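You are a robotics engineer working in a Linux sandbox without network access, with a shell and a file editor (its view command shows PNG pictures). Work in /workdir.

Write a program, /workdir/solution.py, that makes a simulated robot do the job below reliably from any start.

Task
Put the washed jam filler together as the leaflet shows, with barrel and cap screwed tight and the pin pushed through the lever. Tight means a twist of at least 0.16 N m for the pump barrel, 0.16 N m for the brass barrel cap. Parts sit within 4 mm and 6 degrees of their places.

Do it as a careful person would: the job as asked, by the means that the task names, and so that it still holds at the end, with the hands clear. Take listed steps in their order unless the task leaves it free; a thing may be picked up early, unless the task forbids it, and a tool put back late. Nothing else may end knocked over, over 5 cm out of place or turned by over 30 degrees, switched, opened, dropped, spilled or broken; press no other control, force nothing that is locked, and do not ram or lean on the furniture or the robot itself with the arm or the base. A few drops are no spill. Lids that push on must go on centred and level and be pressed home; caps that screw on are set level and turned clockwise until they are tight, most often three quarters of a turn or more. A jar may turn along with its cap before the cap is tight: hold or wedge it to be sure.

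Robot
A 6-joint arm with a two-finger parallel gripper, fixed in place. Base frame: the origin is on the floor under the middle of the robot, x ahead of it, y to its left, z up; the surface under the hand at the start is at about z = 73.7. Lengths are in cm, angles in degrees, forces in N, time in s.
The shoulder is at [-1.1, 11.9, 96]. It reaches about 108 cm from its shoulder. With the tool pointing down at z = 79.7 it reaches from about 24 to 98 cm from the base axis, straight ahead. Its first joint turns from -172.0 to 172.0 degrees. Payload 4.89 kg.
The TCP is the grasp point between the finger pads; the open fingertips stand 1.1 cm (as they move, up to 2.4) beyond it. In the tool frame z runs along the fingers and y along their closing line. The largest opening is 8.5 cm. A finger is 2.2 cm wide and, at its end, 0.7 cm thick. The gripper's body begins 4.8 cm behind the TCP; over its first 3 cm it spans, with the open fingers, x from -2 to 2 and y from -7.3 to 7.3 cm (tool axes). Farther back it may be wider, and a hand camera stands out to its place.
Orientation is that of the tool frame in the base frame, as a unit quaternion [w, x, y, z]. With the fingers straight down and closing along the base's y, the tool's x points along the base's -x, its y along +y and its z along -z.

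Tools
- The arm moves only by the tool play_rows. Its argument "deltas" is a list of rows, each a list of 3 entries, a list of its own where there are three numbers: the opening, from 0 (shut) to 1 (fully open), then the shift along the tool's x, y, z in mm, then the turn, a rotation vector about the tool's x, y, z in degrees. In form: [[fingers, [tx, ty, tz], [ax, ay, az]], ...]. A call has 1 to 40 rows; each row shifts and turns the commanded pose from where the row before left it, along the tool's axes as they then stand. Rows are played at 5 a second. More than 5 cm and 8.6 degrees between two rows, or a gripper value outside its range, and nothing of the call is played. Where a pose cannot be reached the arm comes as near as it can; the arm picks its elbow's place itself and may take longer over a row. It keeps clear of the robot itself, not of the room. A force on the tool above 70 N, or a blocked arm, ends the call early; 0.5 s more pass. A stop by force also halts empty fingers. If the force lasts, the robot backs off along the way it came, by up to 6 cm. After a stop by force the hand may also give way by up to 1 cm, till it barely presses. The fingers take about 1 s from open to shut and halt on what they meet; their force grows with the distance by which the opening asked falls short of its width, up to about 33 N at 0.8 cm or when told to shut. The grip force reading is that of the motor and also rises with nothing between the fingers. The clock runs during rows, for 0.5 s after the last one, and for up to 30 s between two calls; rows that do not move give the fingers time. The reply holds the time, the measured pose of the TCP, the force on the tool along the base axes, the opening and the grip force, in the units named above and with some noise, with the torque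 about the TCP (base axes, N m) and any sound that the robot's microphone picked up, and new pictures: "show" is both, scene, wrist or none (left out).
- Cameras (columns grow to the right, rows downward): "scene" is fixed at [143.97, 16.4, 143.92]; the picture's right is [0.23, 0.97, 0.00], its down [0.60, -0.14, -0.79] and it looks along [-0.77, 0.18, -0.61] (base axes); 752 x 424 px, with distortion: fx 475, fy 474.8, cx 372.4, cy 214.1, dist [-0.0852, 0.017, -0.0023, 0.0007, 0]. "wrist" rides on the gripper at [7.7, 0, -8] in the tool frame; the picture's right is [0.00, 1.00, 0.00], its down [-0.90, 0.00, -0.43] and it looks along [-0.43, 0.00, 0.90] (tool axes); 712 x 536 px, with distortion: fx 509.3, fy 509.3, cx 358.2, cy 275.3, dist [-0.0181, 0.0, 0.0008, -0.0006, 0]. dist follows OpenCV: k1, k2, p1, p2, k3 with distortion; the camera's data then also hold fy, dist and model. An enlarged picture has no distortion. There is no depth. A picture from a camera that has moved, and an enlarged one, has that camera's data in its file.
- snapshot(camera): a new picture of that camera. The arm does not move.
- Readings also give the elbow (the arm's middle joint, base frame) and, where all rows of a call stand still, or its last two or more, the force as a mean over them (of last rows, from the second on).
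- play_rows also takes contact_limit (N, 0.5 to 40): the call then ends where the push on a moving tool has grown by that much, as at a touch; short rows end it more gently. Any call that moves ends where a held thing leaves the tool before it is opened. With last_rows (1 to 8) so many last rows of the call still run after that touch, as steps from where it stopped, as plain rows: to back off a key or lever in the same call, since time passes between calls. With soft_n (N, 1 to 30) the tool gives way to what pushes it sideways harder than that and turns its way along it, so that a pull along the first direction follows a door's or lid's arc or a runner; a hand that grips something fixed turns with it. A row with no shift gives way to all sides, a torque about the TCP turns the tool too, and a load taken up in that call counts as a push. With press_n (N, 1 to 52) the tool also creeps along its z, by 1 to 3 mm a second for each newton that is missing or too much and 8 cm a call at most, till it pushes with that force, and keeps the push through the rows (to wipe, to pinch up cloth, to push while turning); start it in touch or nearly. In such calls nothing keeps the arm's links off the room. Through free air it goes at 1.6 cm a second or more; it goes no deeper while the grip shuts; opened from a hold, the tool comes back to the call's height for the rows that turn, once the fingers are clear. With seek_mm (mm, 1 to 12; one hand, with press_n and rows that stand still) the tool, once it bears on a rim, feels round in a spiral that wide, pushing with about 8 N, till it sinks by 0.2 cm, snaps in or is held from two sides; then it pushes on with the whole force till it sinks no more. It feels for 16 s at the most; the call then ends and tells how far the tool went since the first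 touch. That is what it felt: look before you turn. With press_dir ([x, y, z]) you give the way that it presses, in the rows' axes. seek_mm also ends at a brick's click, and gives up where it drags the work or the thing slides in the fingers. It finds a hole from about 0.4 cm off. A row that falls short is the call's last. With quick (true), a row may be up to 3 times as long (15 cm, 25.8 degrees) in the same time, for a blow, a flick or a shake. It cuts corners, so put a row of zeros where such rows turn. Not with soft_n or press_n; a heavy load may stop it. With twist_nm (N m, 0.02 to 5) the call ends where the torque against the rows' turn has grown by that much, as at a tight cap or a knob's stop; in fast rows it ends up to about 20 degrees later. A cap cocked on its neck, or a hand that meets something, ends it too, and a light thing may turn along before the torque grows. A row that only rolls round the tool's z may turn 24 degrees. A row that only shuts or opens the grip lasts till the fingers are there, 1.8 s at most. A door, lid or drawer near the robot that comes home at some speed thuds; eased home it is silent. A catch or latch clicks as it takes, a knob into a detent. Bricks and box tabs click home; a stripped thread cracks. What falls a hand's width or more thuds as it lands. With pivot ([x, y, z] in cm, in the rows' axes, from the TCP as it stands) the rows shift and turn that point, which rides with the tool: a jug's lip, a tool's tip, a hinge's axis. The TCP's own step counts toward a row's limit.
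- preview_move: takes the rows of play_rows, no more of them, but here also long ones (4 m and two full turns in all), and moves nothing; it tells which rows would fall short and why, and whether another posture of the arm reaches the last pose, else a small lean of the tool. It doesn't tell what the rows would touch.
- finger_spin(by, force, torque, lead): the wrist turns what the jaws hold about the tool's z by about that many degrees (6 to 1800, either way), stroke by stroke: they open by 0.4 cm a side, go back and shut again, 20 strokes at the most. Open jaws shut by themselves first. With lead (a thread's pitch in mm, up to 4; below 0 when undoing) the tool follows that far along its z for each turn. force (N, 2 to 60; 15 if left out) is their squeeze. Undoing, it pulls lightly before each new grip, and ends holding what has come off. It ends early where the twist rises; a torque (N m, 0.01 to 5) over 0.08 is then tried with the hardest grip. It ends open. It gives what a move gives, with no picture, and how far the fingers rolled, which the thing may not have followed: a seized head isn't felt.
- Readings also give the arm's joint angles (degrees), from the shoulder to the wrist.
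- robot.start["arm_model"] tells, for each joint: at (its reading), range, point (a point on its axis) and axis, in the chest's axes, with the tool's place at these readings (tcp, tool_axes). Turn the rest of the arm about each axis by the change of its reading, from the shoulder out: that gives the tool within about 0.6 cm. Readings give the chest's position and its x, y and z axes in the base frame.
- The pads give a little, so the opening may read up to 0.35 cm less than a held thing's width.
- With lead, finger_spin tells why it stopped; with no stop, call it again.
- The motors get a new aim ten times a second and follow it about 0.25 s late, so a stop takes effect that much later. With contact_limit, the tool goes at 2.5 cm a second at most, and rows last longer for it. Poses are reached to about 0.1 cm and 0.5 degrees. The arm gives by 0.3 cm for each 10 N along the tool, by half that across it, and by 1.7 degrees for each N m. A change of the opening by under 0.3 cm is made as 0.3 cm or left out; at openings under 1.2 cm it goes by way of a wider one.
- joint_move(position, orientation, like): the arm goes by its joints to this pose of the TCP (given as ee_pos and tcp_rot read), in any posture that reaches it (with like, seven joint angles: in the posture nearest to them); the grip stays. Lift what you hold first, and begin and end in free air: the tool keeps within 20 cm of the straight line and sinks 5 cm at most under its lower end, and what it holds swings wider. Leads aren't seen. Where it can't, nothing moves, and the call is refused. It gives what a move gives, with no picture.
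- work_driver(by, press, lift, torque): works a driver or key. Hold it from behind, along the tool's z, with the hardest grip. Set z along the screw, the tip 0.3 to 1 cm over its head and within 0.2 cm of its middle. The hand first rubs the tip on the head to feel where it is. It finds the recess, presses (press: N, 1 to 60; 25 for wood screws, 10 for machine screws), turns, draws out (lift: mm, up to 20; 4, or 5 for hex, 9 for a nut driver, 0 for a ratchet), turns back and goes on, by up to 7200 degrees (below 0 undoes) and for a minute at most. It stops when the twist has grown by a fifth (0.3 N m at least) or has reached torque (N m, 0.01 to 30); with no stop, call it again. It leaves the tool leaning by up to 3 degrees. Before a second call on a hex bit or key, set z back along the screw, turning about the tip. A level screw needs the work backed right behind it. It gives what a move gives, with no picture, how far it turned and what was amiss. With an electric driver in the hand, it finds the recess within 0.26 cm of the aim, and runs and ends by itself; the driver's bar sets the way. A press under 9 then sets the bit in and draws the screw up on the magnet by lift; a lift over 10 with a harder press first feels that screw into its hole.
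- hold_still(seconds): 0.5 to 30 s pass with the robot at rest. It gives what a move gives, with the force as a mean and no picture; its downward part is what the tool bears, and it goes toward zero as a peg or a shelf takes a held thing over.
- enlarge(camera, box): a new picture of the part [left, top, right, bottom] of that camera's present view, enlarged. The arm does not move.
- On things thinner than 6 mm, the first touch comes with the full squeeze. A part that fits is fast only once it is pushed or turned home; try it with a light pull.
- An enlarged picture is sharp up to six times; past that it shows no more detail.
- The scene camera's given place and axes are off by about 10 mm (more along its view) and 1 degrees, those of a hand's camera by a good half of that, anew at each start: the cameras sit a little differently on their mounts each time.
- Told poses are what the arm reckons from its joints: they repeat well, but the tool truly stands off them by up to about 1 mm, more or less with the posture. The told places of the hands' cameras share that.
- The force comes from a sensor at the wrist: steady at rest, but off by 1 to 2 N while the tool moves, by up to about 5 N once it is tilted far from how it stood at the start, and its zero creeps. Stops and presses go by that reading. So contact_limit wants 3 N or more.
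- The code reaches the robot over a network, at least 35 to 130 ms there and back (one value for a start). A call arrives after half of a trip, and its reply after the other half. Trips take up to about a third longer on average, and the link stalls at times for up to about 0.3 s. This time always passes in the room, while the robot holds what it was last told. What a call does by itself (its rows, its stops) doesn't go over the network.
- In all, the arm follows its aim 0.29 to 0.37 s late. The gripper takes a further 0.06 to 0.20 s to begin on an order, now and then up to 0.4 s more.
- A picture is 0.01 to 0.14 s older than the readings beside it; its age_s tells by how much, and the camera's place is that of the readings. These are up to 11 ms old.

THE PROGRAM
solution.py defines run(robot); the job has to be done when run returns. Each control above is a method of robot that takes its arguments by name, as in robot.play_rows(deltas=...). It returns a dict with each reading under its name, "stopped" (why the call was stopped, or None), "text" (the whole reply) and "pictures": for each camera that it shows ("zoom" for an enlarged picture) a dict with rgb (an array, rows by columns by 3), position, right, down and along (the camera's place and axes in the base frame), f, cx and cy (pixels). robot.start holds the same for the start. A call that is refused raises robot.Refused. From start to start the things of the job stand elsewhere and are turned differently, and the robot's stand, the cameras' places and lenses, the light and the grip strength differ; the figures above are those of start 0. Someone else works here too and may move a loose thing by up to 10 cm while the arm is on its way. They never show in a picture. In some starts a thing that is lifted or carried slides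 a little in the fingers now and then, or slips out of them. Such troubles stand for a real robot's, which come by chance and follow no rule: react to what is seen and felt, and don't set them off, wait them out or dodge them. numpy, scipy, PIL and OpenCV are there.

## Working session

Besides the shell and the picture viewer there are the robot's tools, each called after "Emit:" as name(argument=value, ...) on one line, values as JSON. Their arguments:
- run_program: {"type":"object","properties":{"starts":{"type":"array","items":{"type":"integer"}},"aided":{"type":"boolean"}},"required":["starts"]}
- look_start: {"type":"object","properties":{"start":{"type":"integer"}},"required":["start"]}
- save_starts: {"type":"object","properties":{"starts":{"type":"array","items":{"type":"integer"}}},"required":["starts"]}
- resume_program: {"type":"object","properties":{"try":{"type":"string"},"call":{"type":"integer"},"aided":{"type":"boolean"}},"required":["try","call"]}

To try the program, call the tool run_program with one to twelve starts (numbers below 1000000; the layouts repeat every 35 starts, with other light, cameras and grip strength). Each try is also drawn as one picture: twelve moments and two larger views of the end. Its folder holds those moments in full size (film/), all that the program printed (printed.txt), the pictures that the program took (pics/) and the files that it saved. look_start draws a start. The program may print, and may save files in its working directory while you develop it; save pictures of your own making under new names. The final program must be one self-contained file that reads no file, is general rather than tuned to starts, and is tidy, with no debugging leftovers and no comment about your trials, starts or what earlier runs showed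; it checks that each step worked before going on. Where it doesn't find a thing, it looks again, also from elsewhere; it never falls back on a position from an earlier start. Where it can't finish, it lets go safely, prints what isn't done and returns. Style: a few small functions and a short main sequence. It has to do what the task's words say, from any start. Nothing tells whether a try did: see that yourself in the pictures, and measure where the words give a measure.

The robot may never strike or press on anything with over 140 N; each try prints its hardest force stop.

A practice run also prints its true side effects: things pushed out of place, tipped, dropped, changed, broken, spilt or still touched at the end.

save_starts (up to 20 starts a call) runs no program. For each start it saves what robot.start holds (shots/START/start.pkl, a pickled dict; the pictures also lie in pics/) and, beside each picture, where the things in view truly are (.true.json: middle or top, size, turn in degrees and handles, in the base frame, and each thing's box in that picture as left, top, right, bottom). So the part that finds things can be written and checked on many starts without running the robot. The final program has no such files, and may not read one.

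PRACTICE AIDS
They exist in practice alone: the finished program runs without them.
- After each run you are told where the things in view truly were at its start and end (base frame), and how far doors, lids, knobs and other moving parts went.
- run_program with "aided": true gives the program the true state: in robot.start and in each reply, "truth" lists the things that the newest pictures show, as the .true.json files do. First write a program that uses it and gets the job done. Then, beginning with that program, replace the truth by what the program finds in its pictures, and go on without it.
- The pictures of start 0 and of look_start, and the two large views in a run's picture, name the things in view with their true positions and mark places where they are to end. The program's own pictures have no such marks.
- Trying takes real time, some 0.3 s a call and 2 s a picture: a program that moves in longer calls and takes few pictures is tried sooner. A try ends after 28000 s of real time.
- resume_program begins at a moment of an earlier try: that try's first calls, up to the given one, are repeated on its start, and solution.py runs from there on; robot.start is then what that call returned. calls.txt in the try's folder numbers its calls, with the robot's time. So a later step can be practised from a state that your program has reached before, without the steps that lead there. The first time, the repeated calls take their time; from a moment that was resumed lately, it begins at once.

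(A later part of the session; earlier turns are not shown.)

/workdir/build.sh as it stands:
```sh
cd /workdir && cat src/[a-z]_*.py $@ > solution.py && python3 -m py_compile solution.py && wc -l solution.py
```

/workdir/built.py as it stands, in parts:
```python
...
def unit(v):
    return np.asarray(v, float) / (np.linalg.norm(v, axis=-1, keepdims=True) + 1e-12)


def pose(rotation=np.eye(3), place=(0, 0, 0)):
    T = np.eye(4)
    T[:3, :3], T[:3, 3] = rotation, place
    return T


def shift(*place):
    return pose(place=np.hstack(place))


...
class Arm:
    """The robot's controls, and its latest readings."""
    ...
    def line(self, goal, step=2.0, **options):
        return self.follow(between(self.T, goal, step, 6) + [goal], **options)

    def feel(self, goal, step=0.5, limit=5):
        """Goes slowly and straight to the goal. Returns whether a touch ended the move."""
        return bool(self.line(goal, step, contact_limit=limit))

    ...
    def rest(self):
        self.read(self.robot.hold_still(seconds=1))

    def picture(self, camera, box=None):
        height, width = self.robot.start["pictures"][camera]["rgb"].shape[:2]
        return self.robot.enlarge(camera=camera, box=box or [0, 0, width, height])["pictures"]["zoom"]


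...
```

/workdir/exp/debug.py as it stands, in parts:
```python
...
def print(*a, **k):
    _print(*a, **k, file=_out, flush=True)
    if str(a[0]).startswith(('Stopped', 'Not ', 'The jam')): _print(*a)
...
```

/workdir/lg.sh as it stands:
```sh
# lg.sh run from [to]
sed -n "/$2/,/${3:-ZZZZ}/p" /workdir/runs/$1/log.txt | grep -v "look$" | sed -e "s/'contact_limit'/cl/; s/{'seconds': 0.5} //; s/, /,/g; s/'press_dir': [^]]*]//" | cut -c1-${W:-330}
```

```bash
cd /workdir && W=200 ./lg.sh 039_start68 "== lever" "== hopper" | cut -c1-190 | head -120
```

```text
== lever after call 379
  #380 t952 play7  p[51.77,65.92,90.39] F[0.7,-0.1,0.8] M[-0.02,0.07,0.02] g8.53/0.0 
  #382 t956 play16  p[43.38,62.95,90.5] F[-0.2,0.5,0.7] M[-0.11,-0.05,0.01] g8.53/0.0 
 fit lever 0.77 [46.41 68.   74.53] z[-0.01 -1.    0.  ] [381,383]   [] 3s
 plan 0.5s cost 1.0 open 3.0 tilt 6 q[ 52.  54.  67. 125.  95. -38.] cost 0.9 open 3.0 tilt 0 q[ 60.  33.  80. 112.  90.  50.] [-2.04  0.    6.2 ] 
  #384 t962 play3  p[43.37,62.95,90.5] F[-0.19,0.69,0.63] M[-0.13,-0.03,0.02] g2.96/0.1 
  #385 t967 play19  p[45.72,69.31,81.46] F[-0.4,-0.3,0.2] M[0.03,-0.09,0.02] g2.96/0.1 
 fit lever 0.87 [46.41 68.08 74.35] z[-0. -1. -0.] [386] True 
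  #387 t970 play11 {cl: 5} p[46.2,69.28,76.58] F[0.0,0.4,0.8] M[-0.07,-0.01,0.01] g2.96/0.0 
 fit lever 0.87 [46.4  68.04 74.48] z[-0. -1. -0.] [388] True 
  #389 t972 play3  p[46.2,69.27,76.58] F[-0.22,0.46,0.93] M[-0.06,-0.06,0.02] g1.01/33.7 
  #390 t974 play8 {cl: 15} p[46.2,69.26,79.66] F[0.2,0.6,-1.4] M[-0.11,0.0,-0.02] g1.01/33.3 
   held 0.97 [-0.    0.01 -0.02] [-0.1  0.1 -0.2] loose 0.82 [ 0.    0.01 -0.03] [-0.1  0.  -0.2] 0.4s
  #392 t984 play38  p[28.68,66.84,96.13] F[0.6,-0.1,-0.5] M[0.02,0.06,-0.01] g1.01/34.4 
   held 0.96 [0.01 0.   0.03] [-0.1 -0.1 -0.2] loose 0.82 [ 0.04 -0.    0.51] [-0.1  5.  -0.2] 0.5s
   base 0.83 moved [-0.01  0.03  0.01]
  #394 t986 play3 {cl: 5} p[28.69,66.82,95.25] F[0.0,0.1,-0.6] M[-0.03,-0.03,0.01] g1.01/33.8 
  #395 t987 play19 {cl: 3} p[28.72,66.84,94.76] F[0.8,0.3,0.4] M[-0.05,-0.01,0.02] g1.01/34.0 stopped in row 6: the force on the tool changed by as much as was asked; the commanded pose now 
  #396 t990 play7 {cl: 5} p[28.52,67.13,94.77] F[0.1,-1.4,2.9] M[0.04,-0.18,-0.07] g1.01/34.2 
  #397 t991 play2  p[28.53,67.1,94.77] F[-0.7,0.1,3.2] M[0.07,-0.16,0.03] g1.01/33.5 
  #398 t994 play15 {cl: 3} p[28.47,67.04,93.01] F[-0.7,-0.3,2.0] M[-0.05,-0.05,-0.01] g1.01/33.2 stopped in row 15: the force on the tool changed by as much as was asked; the commanded pose 
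  #399 t996 play4 {cl: 5} p[28.47,67.04,93.01] F[0.3,0.5,1.5] M[-0.06,0.07,0.01] g1.01/33.5 stopped in row 4: the force on the tool changed by as much as was asked; the commanded pose now li
  #400 t997 play3  p[28.47,67.04,93.01] F[0.27,0.29,0.98] M[-0.07,0.05,0.01] g2.92/0.1 
  #401 t1000 play8  p[28.51,67.1,97.96] F[-0.1,-0.4,0.1] M[0.05,-0.04,0.0] g2.92/0.0 
  #402 t1002 play6  p[18.53,58.8,109.61] F[0.2,0.6,-0.1] M[-0.1,0.01,0.0] g2.92/0.0 
  #403 t1004 play3  p[18.54,58.81,109.6] F[0.38,0.56,-0.07] M[-0.11,0.04,0.0] g8.53/0.0 
  #405 t1008 play15  p[38.07,58.89,109.57] F[-0.3,0.6,0.5] M[-0.11,-0.08,0.01] g8.53/0.0 
  #407 t1011 play9  p[40.17,71.44,109.65] F[0.7,-0.7,1.1] M[0.08,0.05,-0.01] g8.53/0.1 
 review [404,406,408] base 0.75/0.09 lever 0.09/0.48 lever 0.09/0.44 lever 0.10/0.44 lever 0.08/0.30 lever 0.11/0.24 LOOSE lever
  #409 t1019 play7  p[32.88,64.57,106.54] F[0.7,0.5,0.6] M[-0.08,0.07,0.03] g8.53/0.0 
  #411 t1023 play15  p[24.56,61.47,106.68] F[0.4,0.4,0.1] M[-0.07,0.03,0.01] g8.53/0.0 
 fit lever 0.66 [20.07 79.65 76.78] z[-0.83  0.48 -0.27] [410,412]   [0.19] 6s
  #413 t1031 play7  p[19.01,73.81,92.7] F[0.6,0.3,0.7] M[-0.08,0.05,0.02] g8.53/0.1 
  #415 t1035 play15  p[14.5,81.74,92.83] F[-0.4,0.0,0.6] M[0.0,-0.09,-0.01] g8.53/0.0 
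  #417 t1042 play28  p[25.97,79.61,92.78] F[0.3,-0.4,0.0] M[0.03,0.03,-0.01] g8.53/0.0 
 fit lever 0.83 [19.87 79.78 76.76] z[-0.82  0.49 -0.3 ] [414,416,418]   [] 7s
 plan 0.8s cost 1.2 open 3.2 tilt 19 q[ 76.  56.  63. 120. 109. 105.] cost 0.1 open 3.2 tilt 0 q[ 78.  47.  82. 129.  90. -12.] [-0.   -1.89  6.2 ] stopover
  #419 t1052 play3  p[25.96,79.61,92.77] F[0.39,-0.18,0.23] M[0.03,0.02,-0.01] g3.23/0.0 
  #420 t1059 play30  p[18.64,79.54,83.59] F[-0.5,0.8,0.6] M[-0.11,-0.09,-0.03] g3.23/0.0 
 fit lever 0.80 [19.98 79.7  76.6 ] z[-0.81  0.49 -0.31] [421] True 
  #422 t1062 play11 {cl: 5} p[20.35,79.25,78.91] F[-1.1,0.6,0.4] M[-0.1,-0.17,0.0] g3.23/0.0 
 fit lever 0.78 [19.91 79.72 76.71] z[-0.82  0.49 -0.31] [423] True 
  #424 t1064 play3  p[20.34,79.25,78.91] F[-1.06,0.59,0.7] M[-0.11,-0.14,0.0] g1.2/34.3 
  #425 t1066 play8 {cl: 15} p[20.34,79.25,81.88] F[-0.4,1.0,-1.1] M[-0.15,-0.1,-0.06] g1.2/33.9 
   held 0.96 [-0.01  0.01 -0.05] [0.  0.2 0.1] loose 0.80 [ 0.01  0.   -0.07] [0.  0.2 0.1] 0.4s
  #427 t1075 play38  p[8.13,72.75,79.29] F[0.8,-0.1,-0.2] M[0.01,0.08,0.0] g1.2/33.8 
   held 0.93 [-0.04  0.04 -0.  ] [-0.2 -0.3 -0.1] loose 0.78 [-0.04  0.04 -0.  ] [-0.3 -0.5 -0. ] 0.4s
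  #429 t1078 play6 {cl: 4} p[8.19,72.69,76.9] F[-0.2,0.5,-0.4] M[-0.08,-0.05,0.01] g1.2/34.0 
  #430 t1080 play6 {cl: 4} p[8.14,72.72,76.28] F[1.3,0.1,1.7] M[-0.24,0.01,0.07] g1.2/33.9 
  #431 t1081 play3  p[8.16,72.74,76.17] F[0.37,0.13,1.13] M[-0.04,0.0,0.0] g3.23/0.0 
  #432 t1084 play8  p[8.1,72.67,81.16] F[-0.2,0.0,0.2] M[-0.01,-0.07,-0.02] g3.23/0.1 
  #433 t1086 play5  p[7.08,65.66,90.5] F[-0.1,0.5,0.0] M[-0.09,-0.04,-0.01] g3.23/0.0 
  #434 t1088 play3  p[7.08,65.67,90.49] F[0.0,0.63,-0.06] M[-0.07,-0.06,-0.01] g8.53/0.1 
  #436 t1092 play15  p[2.61,73.52,90.43] F[0.1,-0.2,0.3] M[0.01,-0.03,0.0] g8.53/0.2 
 fit lever 0.80 [ 8.13 71.5  74.17] z[ 0.   -1.    0.03] [435,437]   [] 2s
  #438 t1097 play3  p[2.62,73.52,90.44] F[0.4,-0.21,0.28] M[0.02,0.01,-0.01] g0.0/25.7 
  #439 t1104 play28  p[7.5,65.77,80.61] F[-0.3,0.5,1.0] M[-0.09,-0.06,0.0] g0.0/25.4 
 fit lever 0.87 [ 7.96 71.47 74.04] z[ 0.01 -1.    0.05] [440] True 
  #441 t1107 play12 {cl: 4} p[7.46,65.72,77.74] F[0.0,0.2,1.1] M[-0.02,-0.03,0.0] g0.0/25.5 stopped in row 12: the force on the tool changed by as much as was asked; the commanded pose now l
  #442 t1109 play8 {'press_n': 6,} p[7.49,65.72,77.74] F[-0.36,-1.23,5.32] M[-0.05,-0.11,0.01] g0.0/25.2 
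  #443 t1113 play15  p[10.4,65.75,77.79] F[-0.7,-0.1,4.8] M[-0.03,-0.03,0.03] g0.0/25.7 
  #444 t1115 play8  p[10.42,65.73,80.48] F[-0.1,-0.1,-0.2] M[0.0,-0.06,-0.02] g0.0/26.0 
  #445 t1117 play4  p[15.19,69.49,90.22] F[0.7,0.3,-0.3] M[-0.06,0.06,-0.01] g0.0/26.0 
  #446 t1120 play3  p[15.19,69.49,90.22] F[0.71,0.22,-0.18] M[-0.05,0.08,-0.01] g8.53/0.1 
  #448 t1124 play15  p[6.65,66.44,90.18] F[0.5,1.3,-0.3] M[-0.19,0.03,-0.01] g8.53/0.0 
 fit lever 0.80 [ 9.64 71.53 74.39] z[ 0.02 -1.    0.01] [447,449]   [] 3s
 plan 0.2s cost 0.5 open 3.0 tilt 1 q[ 76.  47.  81. 128.  89. -15.] cost 0.9 open 3.0 tilt 0 q[ 60.  33.  80. 112.  90.  50.] [-2.04  0.    6.2 ] 
  #450 t1129 play3  p[6.66,66.44,90.15] F[0.51,1.16,-0.17] M[-0.15,0.03,-0.01] g2.92/0.1 
  #451 t1131 play6  p[9.8,72.78,81.38] F[0.5,-0.3,0.9] M[0.03,0.05,0.0] g2.92/0.1 
 fit lever 0.83 [ 9.62 71.63 74.18] z[ 0.02 -1.   -0.02] [452] True 
  #453 t1134 play11 {cl: 5} p[9.64,72.73,76.43] F[0.0,0.4,0.9] M[-0.06,-0.03,0.0] g2.92/0.0 
 fit lever 0.85 [ 9.67 71.48 74.54] z[ 0.02 -1.    0.01] [454] True 
  #455 t1136 play3  p[9.64,72.73,76.44] F[0.11,0.15,1.03] M[0.0,-0.04,0.01] g1.01/33.6 
  #456 t1138 play8 {cl: 15} p[9.63,72.71,79.41] F[0.7,-0.1,-1.4] M[0.01,0.08,-0.02] g1.01/33.7 
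   held 0.95 [-0.02  0.04 -0.04] [-0.1  0.2  0.1] loose 0.82 [-0.03  0.04 -0.09] [-0.2 -0.5  0.1] 0.4s
  #458 t1146 play30  p[28.56,66.65,96.0] F[0.4,-0.3,-0.6] M[0.03,0.03,0.0] g1.01/34.2 
   held 1.00 [0.03 0.02 0.01] [ 0.1 -0.2 -0.3] loose 0.86 [ 0.08  0.02 -0.03] [ 0.1 -0.2 -0.3] 0.4s
   base 0.81 moved [-0.03  0.05 -0.  ]
  #460 t1148 play3 {cl: 5} p[28.61,66.77,95.24] F[-0.2,0.3,-0.7] M[-0.06,-0.05,0.0] g1.01/33.6 
  #461 t1152 play19 {cl: 3} p[28.64,66.81,92.58] F[0.3,0.4,0.7] M[-0.01,-0.13,0.02] g1.01/33.9 
  #462 t1154 play2 {cl: 5} p[28.59,66.78,92.56] F[0.5,0.1,0.4] M[0.0,0.02,0.0] g1.01/33.9 stopped in row 2: the force on the tool changed by as much as was asked; the commanded pose now lies
  #463 t1156 play3  p[28.59,66.78,92.56] F[0.22,0.02,0.71] M[-0.02,-0.03,0.0] g2.92/0.0 
  #464 t1158 play8  p[28.58,66.72,97.55] F[0.3,0.1,0.5] M[-0.02,0.02,-0.03] g2.92/0.0 
  #465 t1160 play6  p[18.59,58.94,109.53] F[0.4,0.6,-0.4] M[-0.09,0.02,-0.01] g2.92/0.0 
  #466 t1162 play3  p[18.58,58.94,109.54] F[0.47,0.68,-0.37] M[-0.07,0.05,-0.01] g8.53/0.0 
  #468 t1166 play15  p[37.97,58.92,109.58] F[0.4,0.0,-0.3] M[-0.02,0.04,0.0] g8.53/0.1 
  #470 t1169 play9  p[40.25,71.42,109.55] F[0.9,-0.3,0.8] M[0.04,0.09,-0.02] g8.53/0.0 
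 review [467,469,471] base 0.76/0.08 lever 0.82/0.66 lever 0.62/0.49 lever 0.61/0.58 lever 0.54/0.16 lever 0.43/0.10
== pin after call 471
  #472 t1180 play20  p[68.98,72.23,84.41] F[-1.1,1.7,0.2] M[-0.27,-0.19,-0.07] g8.53/0.0 
  #474 t1183 play8  p[65.08,75.0,83.58] F[-1.3,1.9,0.2] M[-0.27,-0.21,-0.14] g8.53/0.1 
 fit pin 0.68 [72.2  77.55 74.27] z[ 0.36 -0.93  0.04] [473,475]   [] 1s
 plan 11.3s NONE
 plan 16.1s cost 4.9 open 2.8 tilt 43 q[ 32.  86.  17. 121.  51. 104.] cost 4.7 open 3.6 tilt 61 q[ 74.  61.  40.  65. 144.  12.] [-2.32  0.    5.21] 
  #476 t1218 play27  p[-10.75,47.89,118.52] F[0.6,0.6,0.7] M[-0.09,0.08,-0.03] g8.53/0.1 
  #478 t1226 play33  p[15.94,43.39,118.43] F[0.7,0.0,0.1] M[-0.02,0.09,-0.02] g8.53/0.1 
 fit leaflet 0.77 [ 1.28 38.2  86.69] z[ 0. -0.  1.] [477,479]   [] 2s
  #480 t1230 play3  p[15.93,43.4,118.43] F[0.87,-0.09,0.06] M[0.0,0.12,-0.03] g2.35/0.0 
  #481 t1240 play40  p[23.83,28.81,110.16] F[2.1,0.3,-0.6] M[-0.01,0.24,0.18] g2.35/0.2 
  #482 t1241 play4  p[23.8,28.82,103.12] F[2.2,0.4,-0.5] M[-0.02,0.25,0.19] g2.35/0.1 
 fit leaflet 0.56 [ 1.43 37.95 87.17] z[ 0.01 -0.01  1.  ] [483] True 
  #484 t1244 play11 {cl: 5} p[20.75,31.01,99.82] F[2.3,-0.3,-0.1] M[0.02,0.22,0.13] g2.35/0.0 
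 fit leaflet 0.50 [ 1.32 37.94 87.28] z[ 0.   -0.01  1.  ] [485] True 
  #486 t1246 play3  p[20.76,31.01,99.81] F[2.2,-0.44,-0.06] M[0.01,0.15,0.11] g0.27/29.2 
  #487 t1250 play15 {cl: 10} p[15.04,34.37,99.83] F[2.7,-1.0,-0.5] M[0.14,0.14,0.12] g0.27/29.2 
  #488 t1252 play3  p[15.05,34.37,99.82] F[2.29,0.13,-0.78] M[0.03,0.29,0.16] g2.39/0.1 
  #489 t1254 play8  p[18.12,32.28,103.03] F[2.1,0.4,-1.6] M[0.04,0.34,0.16] g2.39/0.1 
 fit leaflet 0.63 [-4.4  41.5  86.72] z[ 0. -0.  1.] [490] True 
  #491 t1260 play21  p[67.33,73.76,84.29] F[-1.0,1.0,0.5] M[-0.17,-0.17,-0.06] g2.39/0.1 
  #492 t1262 play3  p[67.36,73.73,84.32] F[-0.77,1.26,0.28] M[-0.23,-0.14,-0.07] g8.53/0.1 
  #494 t1265 play10  p[73.52,70.23,83.5] F[0.3,1.8,-0.3] M[-0.24,0.0,0.06] g8.53/0.0 
 fit pin 0.75 [72.24 77.58 74.25] z[ 0.38 -0.93  0.01] [493,495]   [] 1s
 plan 14.6s cost 4.9 open 2.8 tilt 43 q[ 32.  87.  13. 118.  50. 102.] cost 2.4 open 3.6 tilt 42 q[ 4. 63. 50. 83. 60. 41.] [-2.32  0.    5.21] stopover
  #496 t1283 play3  p[73.5,70.24,83.51] F[0.25,1.81,-0.18] M[-0.23,0.04,0.09] g2.75/0.1 
  #497 t1289 play23  p[73.5,71.75,80.16] F[0.3,1.5,-0.3] M[-0.17,-0.01,0.11] g2.75/0.1 
 fit pin 0.78 [72.23 77.59 73.92] z[ 0.39 -0.92 -0.01] [498] True 
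  #499 t1292 play11 {cl: 5} p[72.76,75.08,76.51] F[0.6,1.7,-0.2] M[-0.18,0.01,0.1] g2.75/0.0 
 fit pin 0.72 [72.23 77.47 74.04] z[ 0.39 -0.92 -0.  ] [500] True 
  #501 t1294 play3  p[72.76,75.08,76.51] F[0.34,1.82,-0.17] M[-0.2,-0.04,0.07] g1.6/33.7 
  #502 t1296 play8 {cl: 15} p[72.73,75.01,79.5] F[0.7,2.2,-1.2] M[-0.15,0.05,0.13] g1.6/34.0 
```

```bash
cd /workdir && cat src/f_bench.py
```

```text
# ---------------------------------------------------------------- what stands where

class Bench:
    """Keeps track of the things on the table, and takes the arm about between them."""

    def __init__(self, arm):
        self.arm, self.bodies, self.unseen, self.fallen, self.held = arm, {}, [], set(), None
        self.mounted, self.base_views = [], []
        self.setbacks, self.upset, self.random = 0, False, np.random.default_rng(0)
        self.camera = Camera()
        self.mount = inv(arm.T) @ View(arm.robot.start["pictures"]["wrist"], self.camera, arm.T, arm.gap).told

    def whim(self):
        """A chance cost that grows with each setback, so that a choice that failed is not made again and again."""
        return self.random.uniform(0, 0.5 * max(0, self.setbacks - 1))

    def others(self, *things):
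        return [body for thing, body in self.bodies.items() if thing not in (table, *things)]

    def obstacles(self, *things):
        return [self.bodies[table], Body(PEDESTAL, np.eye(4)), *self.others(*things), *self.unseen]

    def distance(self, points, thing):
        """How far each point is from the nearest other thing on the table."""
        return np.min([body.shape.distance(apply(inv(body.T), points)) for body in self.others(thing)], axis=0)

    def seat(self, part, screwed=0.0):
        """Where a part sits on the base when this share of its thread is screwed down."""
        return self.bodies[base].T @ shift((1 - screwed) * part.thread * Z) @ part.seat

    def missing(self, last):
        return [part for part in ORDER[:ORDER.index(last) + 1] if part not in self.mounted]

    def join(self, part):
        """Counts a part to the base from now on."""
        self.bodies.pop(part, None)
        self.fallen.discard(part)
        self.mounted = sorted([*self.mounted, part], key=ORDER.index)
        self.bodies[base].shape = assembly(*self.mounted)

    def loosen(self, part):
        """Takes a mounted part for a thing of its own again."""
        self.bodies[part] = Body(part.shape, self.seat(part, 1))
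        self.mounted = [other for other in self.mounted if other is not part]
        self.bodies[base].shape = assembly(*self.mounted)

    # Moving

    def gaps(self, joints, opening, bodies, load=None):
        """How far the arm, the hand (unless the opening is None) and its load stay from each near solid and the upper arm."""
        T, links = arm_at(joints)
        hand = links[:0] if opening is None else hand_balls(round(opening, 1))
        if load is not None:
            hand = np.vstack([hand, balls_on(apply(load.T, load.shape.points(0.7)), 0)])
        hand = np.c_[apply(T, hand[:, :3]), hand[:, 3]]
        balls, gaps = np.vstack([hand, links]), [np.min(own_distance(joints, hand[::7, :3]), initial=3)]
        for body in bodies:
            near = balls[np.linalg.norm(balls[:, :3] - body.middle, axis=1) - balls[:, 3] < body.shape.radius + 3]
            points = apply(inv(body.T), near[:, :3])
            for solid in body.shape.solids if len(near) else ():
                close = np.linalg.norm(points - solid.middle, axis=1) - near[:, 3] < solid.radius + 3
                if close.any():
                    gaps.append(np.min(solid.distance(points[close]) - near[close, 3]))
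        return np.array(gaps)

    def room(self, joints):
        return self.gaps(joints, self.arm.gap, self.obstacles(), self.held).min()

    def route(self, goal):
        """Joint angles to pass on a clear way to the goal. A load is kept low, so that it can't fall far."""
        start = self.arm.joints
        ends = [(q, self.room(q) - 0.15) for q in (start, goal)]

        @functools.cache
        def linked(margin, a, b):
            way = joint_way(a, b, np.clip(1.5 * margin, 0.7, 2))
            return all(self.room(q) >= min(margin, *(room + 0.15 * np.abs(q - end).max() for end, room in ends))
                       for q in way[2::4] + way[::4] + way[1::2])

        def clear(margin, *way):
            return all(linked(margin, tuple(a), tuple(b)) for a, b in zip(way, way[1:]))

        def cost(option):
            up, down, margin = option
            height = max(arm_at(rungs[-1])[0][2, 3] for rungs in (up, down))
            return height + len(up + down) + 9 * self.whim() - (5 if self.held else 99) * margin

        climbs = [[rungs[:k + 1] for k in range(len(rungs))] for rungs in (ladder(start), ladder(goal))]
        for margins in ([2.5, 1.2], [min(0.3, *(room for _, room in ends))]):
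            for up, down, margin in sorted(itertools.product(*climbs, margins), key=cost):
                if clear(margin, *up) and clear(margin, *down):
                    for across in [straight_way(up[-1], down[-1]), []] if self.held else [[]]:
                        if clear(margin, up[-1], *across, down[-1]):
                            return up + across + down[::-1]
            if way := self.detour(start, goal, functools.partial(clear, margins[-1])):
                return way
        raise Failed("there is no clear way for the arm")

    def detour(self, start, goal, clear):
        """Grows chance paths from both ends until two of them can be linked."""
        trees = [[start]], [[goal]]
        for side in (0, 1) * 150:
            path = trees[side][self.random.integers(len(trees[side]))]
            joints = within_ranges(path[-1] + self.random.uniform(1, 14) * (0.6 * RISE + self.random.normal(size=6)))
            if clear(path[-1], joints):
                trees[side].append(path + [joints])
                other = min(trees[1 - side], key=lambda other: np.abs(other[-1] - joints).max() * self.random.uniform(1, 2))
                if clear(joints, other[-1]):
                    return (trees[side][-1] + other[::-1])[::-1 if side else 1]
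        return None

    def drive(self, way):
        poses = [arm_at(q)[0] for a, b in zip(way, way[1:]) for q in joint_way(a, b, 2.0 if self.held else 4.0)]
        goal = arm_at(way[-1])[0]
        stopped = self.arm.follow(poses + [goal])
        if not stopped and 0.4 < apart(self.arm.T, goal)[0] < 2:
            stopped = self.arm.line(goal)
        if stopped:
            raise Failed(f"a move ended early ({stopped})")
        if apart(self.arm.T, goal)[0] > 1 or apart(self.arm.T, goal)[1] > 5:
            reached = np.argmin([sum(apart(self.arm.T, T)) for T in poses + [goal]])
            self.arm.follow(poses[reached::-1][:5])
            raise Failed("the arm did not arrive")

    def travel(self, goal):
        joints = joints_for(goal)
        if joints is None or self.room(joints) < -0.2:
            raise Failed("a pose is out of reach")
        self.drive(self.route(joints))

    def rise(self, height):
        """Goes straight up, as far as the arm can, until the hand is so high over the table."""
        rungs = ladder(self.arm.joints)
        low = sum(arm_at(q)[0][2, 3] < TABLE_HEIGHT + height for q in rungs)
        self.drive(rungs[:low + 1])

    # Looking

    def look(self):
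        picture = self.arm.picture("wrist")
        return View(picture, self.camera, self.arm.T, self.arm.gap)

    def viewpoint(self, point, distance, tilt, earlier=(), screens=()):
        """A clear pose near the present one that shows the point from a new side."""
        sides, options = [view.told[:3, 3] - point for view in earlier], []
        for azimuth, lean, farther in itertools.product(range(0, 360, 20), range(8, 60, 8), (1, 1.2, 1.45, 1.8)):
            side = heading(azimuth) * np.sin(np.radians(lean)) + Z * np.cos(np.radians(lean))
            T = frame(point + side * distance * farther, -side, -heading(azimuth)) @ inv(self.mount)
            joints = joints_for(T)
            if joints is not None:
                cost = abs(lean - tilt) / 16 + 3 * farther + np.abs(joints - self.arm.joints).max() / 90 + self.whim()
                options.append((cost + abs(joints[5]) / 200 + sum(max(0, 45 - angle(side, s)) / 8 for s in sides), joints, T))
        best = (np.inf, None)
        for cost, joints, T in sorted(options, key=lambda option: option[0]):
            eye = (T @ self.mount)[:3, 3]
            if cost < best[0] and any(body.shape.hides(apply(inv(body.T), [point]), apply(inv(body.T), eye))[0] for body in screens):
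                cost += 4
            if cost < best[0] and min(self.room(joints), *self.gaps(joints, OPEN, self.obstacles())) > 2:
                best = (cost, T)
        return best[1]

    def look_from(self, T):
        self.travel(T)
        self.arm.grip(OPEN)
        return self.look()

    def views_of(self, point, count, distance, screens=()):
        views = []
        for _ in range(count):
            T = self.viewpoint(point, distance, 32, views, screens)
            if T is None:
                raise Failed("there is no clear place to look from")
            views.append(self.look_from(T))
        return views

    def sweep(self, tilt):
        """Pictures of the whole table."""
        spots = [(x * side, 14 * side, 0) for side in (1, -1) for x in (-42, -21, 0, 21, 42)]
        spots = apply(self.bodies[table].T, spots)
        views = []
        for spot in np.roll(spots, -np.argmin(np.linalg.norm(spots - self.arm.T[:3, 3], axis=1)), 0):
            T = self.viewpoint(spot, 44, tilt)
            if T is not None:
                views.append(self.look_from(T))
        return views

    def ground(self, step, margin=1):
        """Places all over the table."""
        x, y = np.meshgrid(*[np.arange(margin - half, half - margin, step) for half in TABLE_HALF])
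        return apply(self.bodies[table].T, np.c_[x.ravel(), y.ravel(), np.zeros(x.size)])

    def round_base(self, step):
        """Places on and beside the base, at all heights."""
        return apply(self.bodies[base].T, np.mgrid[-15:11:step, -19:18:step, 0:18:step].reshape(3, -1).T)

    def guesses(self, thing, views):
        """Rough poses in which the views seem to show the thing."""
        if views[0].sifted:
            masks = [view.uncovered([]) for view in views]
            return [T for slant in thing.slants
                    for T in search(thing.shape, slant, views, masks, self.round_base, (-0.5, 0.5), thing.is_round(slant), 2)]
        masks = [view.uncovered(self.others(thing, rack, stand)) * view.covered([self.bodies[table]]) for view in views]
        if thing is leaflet:
            height = self.bodies[table].T[2, 3]
            bare, seen = plan_of(views, masks, height)
            T = best_rectangle(0.4 * seen - bare, (42, 20), height, border=2)
            return [T @ turn(Z, flip) @ shift(x, 0, 0) for flip in TWO_FOLD for x in (-3, 0, 3)]
        rests, lifts = (thing.rests, ON_RACK) if thing in self.fallen else (thing.usual, thing.lifts)
        grounds = [functools.partial(self.ground, margin=margin) for margin in (0.7, 5)]  # the table's edge looks like steel
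        return [T for rest, ground in itertools.product(rests, grounds)
                for T in search(thing.shape, rest, views, masks, ground, lifts, thing.is_round(rest))]

    def refine(self, thing, T, views, doubt=None):
        """The thing fitted to the views from this pose on, with its likeness. A fallen one has to rest on something."""
        others, fallen = self.others(thing), thing in self.fallen
        body = Body(self.bodies[thing].shape if thing in self.bodies else thing.shape, T, doubt or (ASKEW if fallen else thing.doubt))
        fit([body], views, (0.4 + thing.shape.radius / 20, 0.4, 0.15), others)
        body.likeness = likeness(body, views, others)
        if fallen and len(views) > 1:
            gap = min(self.distance(apply(body.T, body.shape.points(0.7)), thing).min(), body.foot - self.bodies[table].T[2, 3])
            body.likeness *= 0.6 + 0.4 * ramp(abs(gap), 1, 0.4)
        return body

    def find(self, thing, views, hints=()):
        """Searches the views for the thing. Returns a body for each likely place, the likeliest first."""
        found = [self.refine(thing, T, views) for T in [*hints, *self.guesses(thing, views)]]
        best, hop = max(found, key=lambda body: body.likeness), 0.6 + thing.shape.radius / 40
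        found += [self.refine(thing, shift(hop * heading(way)) @ best.T, views) for way in range(0, 360, 72)]
        found.sort(key=lambda body: -body.likeness)
        return [body for k, body in enumerate(found)
                if all(np.linalg.norm(body.middle - better.middle) > 4 for better in found[:k])]

    def note(self, thing, views):
        """Keeps the likeliest place of the thing in these views. Returns its likeness."""
        body = self.find(thing, views)[0]
        if body.likeness > FAINT:
            self.bodies[thing] = body
        return body.likeness

    def calibrate_on_fingers(self, views):
        """A first estimate of how the camera sits, from the fingers, which all pictures have in common."""
        blend = copy.copy(views[0])
        blend.__dict__.pop("slopes", None)
        blend.rgb = np.mean([view.rgb for view in views], axis=0).astype(np.uint8)
        tries = []
        for offset in itertools.product((-0.8, 0, 0.8), repeat=3):
            self.camera.T = shift(offset)
            tries.append((fit(blend.hand, [blend], (0.8, 0.4, 0.15, 0.06), free=[self.camera]), self.camera.T))
        self.camera.T = max(tries, key=lambda entry: entry[0])[1]
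        return blend

    def calibrate_on_base(self, views, blend):
        """Fits the base to each view alone, then the camera's seat and the base's pose to all. Returns whether they agree."""
        body, hand, others, sightings = self.bodies[base], blend.hand[0], self.others(base), []
        for view in views:
            alone = [Body(BASE, shift(hop) @ body.T, (1, 1, 1, 1, 1, 1)) for hop in (0 * X, X, Y, -X, -Y)]
            sightings += sight([max(alone, key=lambda one: fit([one], [view], (1.2, 0.5, 0.2), others))], [view], 0, others)
        for sighting in sightings:
            sighting.body = body
        hand.expect(np.eye(4), (0.06, 0.06, 0.06, 0.15, 0.15, 0.15))
        body.expect(upright(body.T), (1, 1, 1, 0.03, 0.03, 3))
        for tolerance in (2, 1, 0.5, 0.25):
            adjust(sightings, [body, self.camera], tolerance)
        for reach in (0.5, 0.25, 0.12, 0.08):
            sightings = sight([body], views, reach, others) + sight([hand], [blend], reach, ())
            for share in (0.5, 0.35, 0.25, 0.18, 0.18):
                adjust(sightings, [body, self.camera, hand], reach * share)
        self.bodies[table].T[2, 3] = body.T[2, 3]
        return min(support([sighting]) for sighting in sightings[:-1]) > LIKELY

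    def survey(self):
        """Finds the table, the base and the leaflet, calibrates the camera, and finds the other things."""
        scene = View(self.arm.robot.start["pictures"]["scene"], Camera(), self.arm.T, self.arm.gap)
        scene.camera.balance([scene])
        top = find_table([scene], TABLE_HEIGHT)
        for tilt in (8, 24, 40):
            self.rise(35)
            self.bodies, self.unseen = {table: Body(TABLE, top)}, [Body(blanket(27.5), top)]
            views = self.sweep(tilt)
            self.camera.balance(views)
            blend = self.calibrate_on_fingers(views)
            top = self.bodies[table].T = find_table(views, TABLE_HEIGHT)
            if self.note(base, views) < RECOGNISED:
                continue
            top[2, 3], middle = self.bodies[base].T[2, 3], apply(self.bodies[base].T, [-2, 0, 7.5])
            self.unseen = [Body(blanket(13), top)]
            if self.note(leaflet, views) > RECOGNISED and self.calibrate_on_base(self.views_of(middle, 5, 30), blend):
                break
        else:
            raise Failed("the base or the leaflet was not made out")
        self.bodies[table].expect(top, (1, 1, 1e-4, 1e-4, 1e-4, 1))
        fit([self.bodies[table]], views, (1.5, 0.6, 0.3), self.others())
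        unsure = [thing for thing in THINGS if self.note(thing, views) < RECOGNISED]
        if stand in unsure and hopper not in unsure:  # the hopper stands on it and hides it
            self.bodies[stand] = Body(STAND, shift(self.bodies[hopper].middle[:2], top[2, 3]))
        self.unseen, self.base_views = [], self.views_of(self.bodies[base].middle, 3, 40)
        for part in ORDER:
            if part in unsure:
                with contextlib.suppress(Failed):  # it is sought again when its turn comes
                    self.inspect(part)

    def sees(self, part, tolerance=0.5, likeness=0.7 * RECOGNISED):
        """Whether a picture from here shows the part where it is thought to be."""
        T, view, size = self.bodies[part].T, self.look(), max(1, part.shape.radius / 9)
        seen = self.refine(part, T, [view], (0.4, 0.4, 0.25, *np.array([2, 2, 4]) / size ** 2))
        return seen.likeness > likeness and part.miss(T, seen.T, view) < tolerance * size

    def leads(self, part):
        """Where to look for a part: where it was last seen, round there and on the base, then all over the table."""
        last, nearby = self.bodies.get(part), []
        if last:
            yield last
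        self.fallen.add(part)
        if last:
            nearby += self.find(part, self.views_of(last.middle, 3, 40))
        if part in ORDER:
            news = [self.look_from(old.tool).sift(old, self.bodies[base].T[:3, 3]) for old in self.base_views]
            nearby += self.find(part, news, [self.seat(part)])
        yield from sorted(nearby, key=lambda body: -body.likeness)[:2]
        for tilt in (16, 32):
            yield from self.find(part, self.sweep(tilt))[:2]

    def look_closely(self, part, body):
        """The part as close views show it at or near this body's place."""
        for count in (2, 3):
            place, screens = body.middle, self.others(part, rack, stand)
            self.bodies[part] = body
            body = self.find(part, self.views_of(place, count, 19 + part.shape.radius, screens), part.lookalikes(body.T))[0]
            centred = np.linalg.norm(body.middle - place) < 3
            if body.likeness < FAINT or body.likeness > SURE and centred:
                break
        body.likeness *= 1 if centred else 0.5
        return body

    def inspect(self, part):
        """Makes sure of a loose part's pose, and hunts for it if it is gone."""
        found = []
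        for lead in (lead for lead in self.leads(part) if lead.likeness > FAINT):
            found.append(self.look_closely(part, lead))
            self.bodies[part] = max(found, key=lambda body: body.likeness)
            if found[-1].likeness > SURE:
                break
        if not found or self.bodies[part].likeness < RECOGNISED:
            raise Lost(f"the {part.name} was not found")
        self.bodies[part].T = part.levelled(self.bodies[part].T)

    def is_at(self, part, seat, views):
        """Whether the views show the part in its seat, and not shifted along its axis. A pinned lever has some play."""
        found = [self.refine(part, seat @ shift(0, 0, s), views, (0.3, 0.3, 0.3, 2, 2, 2)) for s in both_ways(0, 0.7, 1.4, 2.1)]
        best = max(found, key=lambda body: body.likeness - 0.15 * min(part.miss(seat, body.T), 0.6))
        return best.likeness > LIKELY and part.miss(seat, best.T) < (0.7 if part is lever and pin in self.mounted else 0.4)

    def review(self):
        """Looks the filler over and returns the views. Outer parts that are not in their seats count as loose again."""
        home = self.bodies[base]
        views = self.views_of(home.middle, 3, 40)
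        seen = self.refine(base, home.T, views)
        if seen.likeness < SURE:
            seen = self.find(base, views, [home.T])[0]
        if seen.likeness < RECOGNISED:
            raise Failed("the base was not found")
        if base.miss(seen.T, home.T) > SEATED:
            home.T = shift((home.T - seen.T)[2, 3] * Z) @ upright(seen.T)
        for part in [part for part in self.mounted if part in (pan, nozzle, lever, pin, self.mounted[-1])]:
            self.loosen(part)
            if self.is_at(part, seen.T @ part.seat, views):
                self.join(part)
        self.upset = False
        return views
```

```bash
cd /workdir; grep -m1 " camera" runs/039_start1015/log.txt; W=170 ./lg.sh 039_start1015 "== lever" "== pin" | head -32; sed -n 1,200p src/a_geometry.py | grep -n "^def \|^class " 
```

```text
 camera [-0.68 -0.12 -0.44] [0.18 0.05 0.12] hand [-0.08 -0.02 -0.05] base [70.82 36.03 73.7 ] z[ 0. -0.  1.] x[-0.6  0.8  0. ] [0.82, 0.75, 0.72, 0.78, 0.7]
== lever after call 369
  #370 t910 play8  p[93.4,9.8,91.86] F[-0.2,0.1,0.2] M[0.02,0.0,0.01] g8.53/0.0 
  #372 t914 play15  p[84.82,12.92,92.0] F[-0.2,0.3,0.2] M[-0.01,0.01,-0.01] g8.53/0.1 
 fit lever 0.86 [90.26 14.64 76.21] z[-0.58  0.81  0.  ] [371,373]   [] 3s
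 plan 0.3s cost 0.5 open 3.0 tilt 0 q[  0.  64.  45. 108.  90.  55.] cost 1.0 open 3.0 tilt 0 q[ 18.  38.  71. 109.  90.  70.] [-2.04  0.    6.2 ] 
  #374 t919 play3  p[84.83,12.91,91.99] F[-0.19,0.47,-0.02] M[-0.06,-0.01,-0.02] g2.91/0.1 
  #375 t922 play11  p[91.0,13.76,83.2] F[-0.1,0.1,0.1] M[-0.02,0.01,-0.01] g2.91/0.1 
 fit lever 0.85 [90.3  14.62 76.06] z[-0.59  0.81  0.  ] [376] True 
  #377 t926 play11 {cl: 5} p[91.06,13.64,78.18] F[-0.5,0.2,0.4] M[0.0,-0.03,0.01] g2.91/0.1 
 fit lever 0.81 [90.26 14.69 76.14] z[-0.59  0.81  0.04] [378] True 
  #379 t927 play3  p[91.05,13.62,78.17] F[-0.54,-0.03,0.07] M[0.03,-0.06,0.0] g0.99/34.7 
  #380 t930 play8 {cl: 15} p[91.06,13.62,81.21] F[-0.2,0.3,-1.4] M[-0.04,-0.01,-0.01] g0.99/35.2 
   held 0.98 [ 0.02 -0.03 -0.05] [0.2 0.3 0.1] loose 0.82 [ 0.12 -0.02  0.06] [ 0.3  2.4 -0.1] 0.4s
  #382 t937 play29  p[71.68,35.0,96.1] F[-0.3,0.3,-1.1] M[-0.02,-0.01,0.0] g0.99/35.0 
   held 0.97 [-0.01 -0.02 -0.02] [-0.   0.2 -0. ] loose 0.82 [-0.01 -0.03 -0.16] [-0.1 -1.2  0.1] 0.4s
   base 0.79 moved [-0.03 -0.01  0.01]
  #384 t939 play3 {cl: 5} p[71.67,35.03,95.31] F[-0.2,0.1,-1.5] M[0.01,-0.02,0.01] g0.99/34.9 
  #385 t941 play19 {cl: 3} p[71.68,34.97,94.65] F[0.0,0.5,0.6] M[-0.17,-0.08,0.01] g0.99/34.6 stopped in row 7: the force on the tool changed by as much as was asked; the
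  #386 t943 play7 {cl: 5} p[71.91,35.11,94.66] F[0.0,-1.5,3.0] M[-0.29,-0.12,-0.08] g0.99/35.1 
  #387 t944 play2  p[71.9,35.11,94.66] F[-0.2,-0.7,3.4] M[-0.29,-0.09,-0.07] g0.99/34.7 
  #388 t948 play15 {cl: 3} p[71.9,35.11,93.04] F[0.6,0.2,0.6] M[-0.02,0.06,-0.01] g0.99/35.0 stopped in row 15: the force on the tool changed by as much as was asked; the
  #389 t949 play4 {cl: 5} p[71.9,35.11,93.03] F[0.1,0.5,0.2] M[0.02,0.08,-0.01] g0.99/33.9 stopped in row 4: the force on the tool changed by as much as was asked; the co
  #390 t951 play3  p[71.89,35.11,93.03] F[0.12,0.24,-0.32] M[-0.01,0.03,0.0] g2.91/0.1 
  #391 t953 play8  p[71.88,35.22,97.99] F[-0.4,0.0,-0.3] M[0.02,-0.03,0.0] g2.91/0.1 
  #392 t955 play6  p[61.96,43.51,109.76] F[0.1,0.3,-0.5] M[-0.05,0.0,-0.02] g2.91/0.0 
  #393 t957 play3  p[61.98,43.5,109.75] F[0.28,0.05,-0.3] M[-0.02,0.05,-0.02] g8.53/0.1 
  #395 t961 play15  p[65.36,24.49,109.77] F[0.4,0.7,0.2] M[-0.1,0.08,0.03] g8.53/0.0 
  #397 t965 play12  p[81.39,27.23,109.66] F[-0.4,0.5,-0.3] M[-0.08,-0.02,0.0] g8.53/0.0 
 review [394,396,398] base 0.80/0.04 lever 0.31/0.54 lever 0.27/0.54 lever 0.32/0.60 lever 0.34/0.80 lever 0.29/0.49 LOOSE lever
  #399 t972 play4  p[76.29,33.98,106.74] F[0.3,0.2,-0.3] M[0.0,0.07,0.04] g8.53/0.0 
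  #401 t976 play15  p[67.99,30.84,106.68] F[0.5,0.4,-0.2] M[-0.05,0.12,0.01] g8.53/0.1 
 fit lever 0.53 [71.1  35.7  89.95] z[-0.56  0.82 -0.14] [400,402]   [0.43,0.3] 5s
19:class Failed(Exception):
23:class Lost(Failed):
29:def unit(v):
33:def pose(rotation=np.eye(3), place=(0, 0, 0)):
39:def shift(*place):
43:def turn(axis, degrees, about=(0, 0, 0)):
48:def inv(T):
52:def apply(T, points):
56:def rotvec(T):
60:def angle(a, b):
64:def apart(A, B):
70:def heading(degrees):
74:def frame(place, z, y):
80:def swing(a, b, about=(0, 0, 0)):
85:def upright(T):
89:def between(A, B, step, step_degrees):
98:class Solid:
199:def rod(outline, colour, **more):
```

```bash
cd /workdir && cat > exp/x_lever.py <<'E'

def _run(robot):
    robot.start = robot.play_rows(deltas=[[0, [0, 0, 0], [0, 0, 0]]], show='both')
    arm = Arm(robot); arm.opening = 0
    home = pose(arm.T[:3, :3], HOME); across = unit(home[:3, 1] * [1, 1, 0]); way = np.cross(across, Z); way *= np.sign(way @ [0.6, -0.8, 0])
    arm.line(shift(-2.9 * way + 0.3 * Z) @ home, 0.5)
    arm.picture('wrist')
    for d in (0, 0.05, -0.05, 0.1, -0.1, 0.15, -0.15, 0.2, -0.2, 0.25, -0.25, 0.3, -0.3, 0):
        seated = shift(d * across + 0.3 * Z) @ home
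        arm.line(shift(-2.9 * way) @ seated, 0.5); arm.feel(shift(-2.5 * way) @ seated)
        d0 = (arm.T - home)[:3, 3] @ across
        r = arm.feel(shift(0.25 * way) @ seated, 0.2, 4); arm.rest()
        e = (arm.T - home)[:3, 3]
        print(f'RESULT {d} start {d0:.2f} {r} across {e @ across:.2f} along {e @ way:.2f} z {e[2]:.2f} F {arm.force @ way:.1f} {arm.force @ across:.1f} {arm.force[2]:.1f} M {arm.torque @ across:.2f} {arm.torque[2]:.2f}')
        arm.line(shift((-2.9 - e @ way) * way) @ arm.T, 0.5)
    arm.line(shift(-2.9 * way + 0.3 * Z) @ home, 0.5)
    arm.picture('wrist'); arm.picture('scene')
HOME = [71.52, 34.92, 92.7]
E
./build.sh exp/debug.py exp/x_lever.py
```

```text
2038 solution.py
```

Emit:
resume_program(try="039_start1015", call=383)

```text
start 1015: the program ran to its end; ended at 1048 s after 76 calls; force stops 0; side effects: jf lever is still touched; picture: runs/041_start1015/film.png
truly, at the start (base frame, cm): jam filler base middle [72.3, 34.6, 82.7], turned 127.0 degrees; black drip pan middle [43.0, 67.5, 74.4], turned -149.0 degrees; filling nozzle middle [94.5, 27.6, 75.2], turned 121.0 degrees; red valve middle [55.0, 60.6, 75.1], turned -129.0 degrees; pump spring middle [38.0, 60.8, 75.3], turned -99.0 degrees; white piston middle [51.9, 34.8, 76.3], turned 46.0 degrees; pump lever middle [90.4, 14.5, 76.1], turned 125.0 degrees; pivot pin middle [89.3, -3.2, 74.3], turned -43.0 degrees; jam hopper middle [61.2, 8.8, 79.5], turned -87.0 degrees; orange hopper lid middle [75.3, -0.4, 75.2], turned 137.0 degrees; pump barrel middle [57.0, 44.9, 76.0], turned 106.0 degrees; brass barrel cap middle [67.9, 52.5, 74.4], turned -33.0 degrees; jam filler leaflet middle [29.3, 37.7, 86.8], turned 130.0 degrees
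truly, at the end (base frame, cm): jam filler base middle [72.3, 34.6, 82.7], turned 127.0 degrees; black drip pan middle [78.9, 42.2, 75.6], turned 127.0 degrees; filling nozzle middle [77.6, 41.0, 77.9], turned 125.0 degrees; white piston middle [70.8, 36.0, 87.1], turned 38.0 degrees; pump lever middle [69.1, 38.1, 90.9], turned 127.0 degrees; pivot pin middle [89.3, -3.2, 74.3], turned -43.0 degrees; jam hopper middle [61.2, 8.8, 79.5], turned -87.0 degrees; orange hopper lid middle [75.3, -0.4, 75.2], turned 137.0 degrees; pump barrel middle [70.8, 36.0, 83.1], turned -95.0 degrees; brass barrel cap middle [70.8, 36.0, 86.3], turned -53.0 degrees; green hopper stand middle [73.5, 14.0, 74.2], turned 130.0 degrees; green drying rack middle [94.8, 18.6, 74.8], turned 125.0 degrees; jam filler leaflet middle [29.3, 37.7, 86.8], turned 130.0 degrees
```

```bash
cd /workdir && grep "RESULT\|Error" runs/041_start1015/log.txt; ls runs/041_start1015/pics
```

```text
RESULT 0 start 0.02 True across -0.05 along -1.97 z 0.27 F -1.2 0.1 -1.0 M -0.05 0.00
RESULT 0.05 start 0.06 False across 0.11 along 0.12 z 0.28 F -3.0 0.2 -1.6 M 0.00 -0.02
RESULT -0.05 start -0.13 True across -0.08 along -1.96 z 0.31 F -0.7 0.1 -1.0 M 0.00 0.01
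RESULT 0.1 start 0.07 False across 0.10 along 0.16 z 0.38 F -3.2 -0.4 -1.1 M -0.06 -0.04
RESULT -0.1 start -0.08 True across -0.08 along -1.95 z 0.29 F -1.2 0.1 -1.3 M -0.06 0.00
RESULT 0.15 start 0.17 False across 0.17 along 0.14 z 0.36 F -3.0 -1.8 -1.3 M -0.03 -0.10
RESULT -0.15 start -0.18 True across -0.15 along -1.95 z 0.29 F -1.2 0.2 -1.1 M -0.08 -0.01
RESULT 0.2 start 0.23 True across 0.22 along -1.93 z 0.33 F -0.9 -0.3 -0.7 M -0.02 -0.01
RESULT -0.2 start -0.24 True across -0.20 along -1.94 z 0.33 F -1.1 0.7 -1.4 M -0.05 0.01
RESULT 0.25 start 0.24 True across 0.23 along -1.96 z 0.26 F -1.6 0.2 -1.2 M -0.06 0.01
RESULT -0.25 start -0.27 True across -0.26 along -1.94 z 0.31 F -1.2 -0.3 -1.0 M -0.10 0.00
RESULT 0.3 start 0.32 True across 0.27 along -1.93 z 0.35 F -1.0 0.1 -0.9 M -0.07 -0.01
RESULT -0.3 start -0.32 True across -0.33 along -1.95 z 0.29 F -0.5 -0.2 -0.8 M 0.02 -0.01
RESULT 0 start -0.05 True across -0.02 along -1.93 z 0.33 F -0.6 0.7 -1.1 M 0.02 -0.01
430_zoom.json
430_zoom.png
431_scene.json
431_scene.png
431_wrist.json
431_wrist.png
433_zoom.json
433_zoom.png
507_zoom.json
507_zoom.png
508_zoom.json
508_zoom.png
```

```bash
cd /workdir && python3 -c "
from PIL import Image
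a=[Image.open(f'runs/041_start1015/pics/{n}_zoom.png').convert('RGB') for n in (433,507)]
print(a[0].size)
w,h=a[0].size; im=Image.new('RGB',(2*w,h)); im.paste(a[0],(0,0)); im.paste(a[1],(w,0)); im.thumbnail((1400,700)); im.save('v/a.png')"
```

```text
(712, 539)
```

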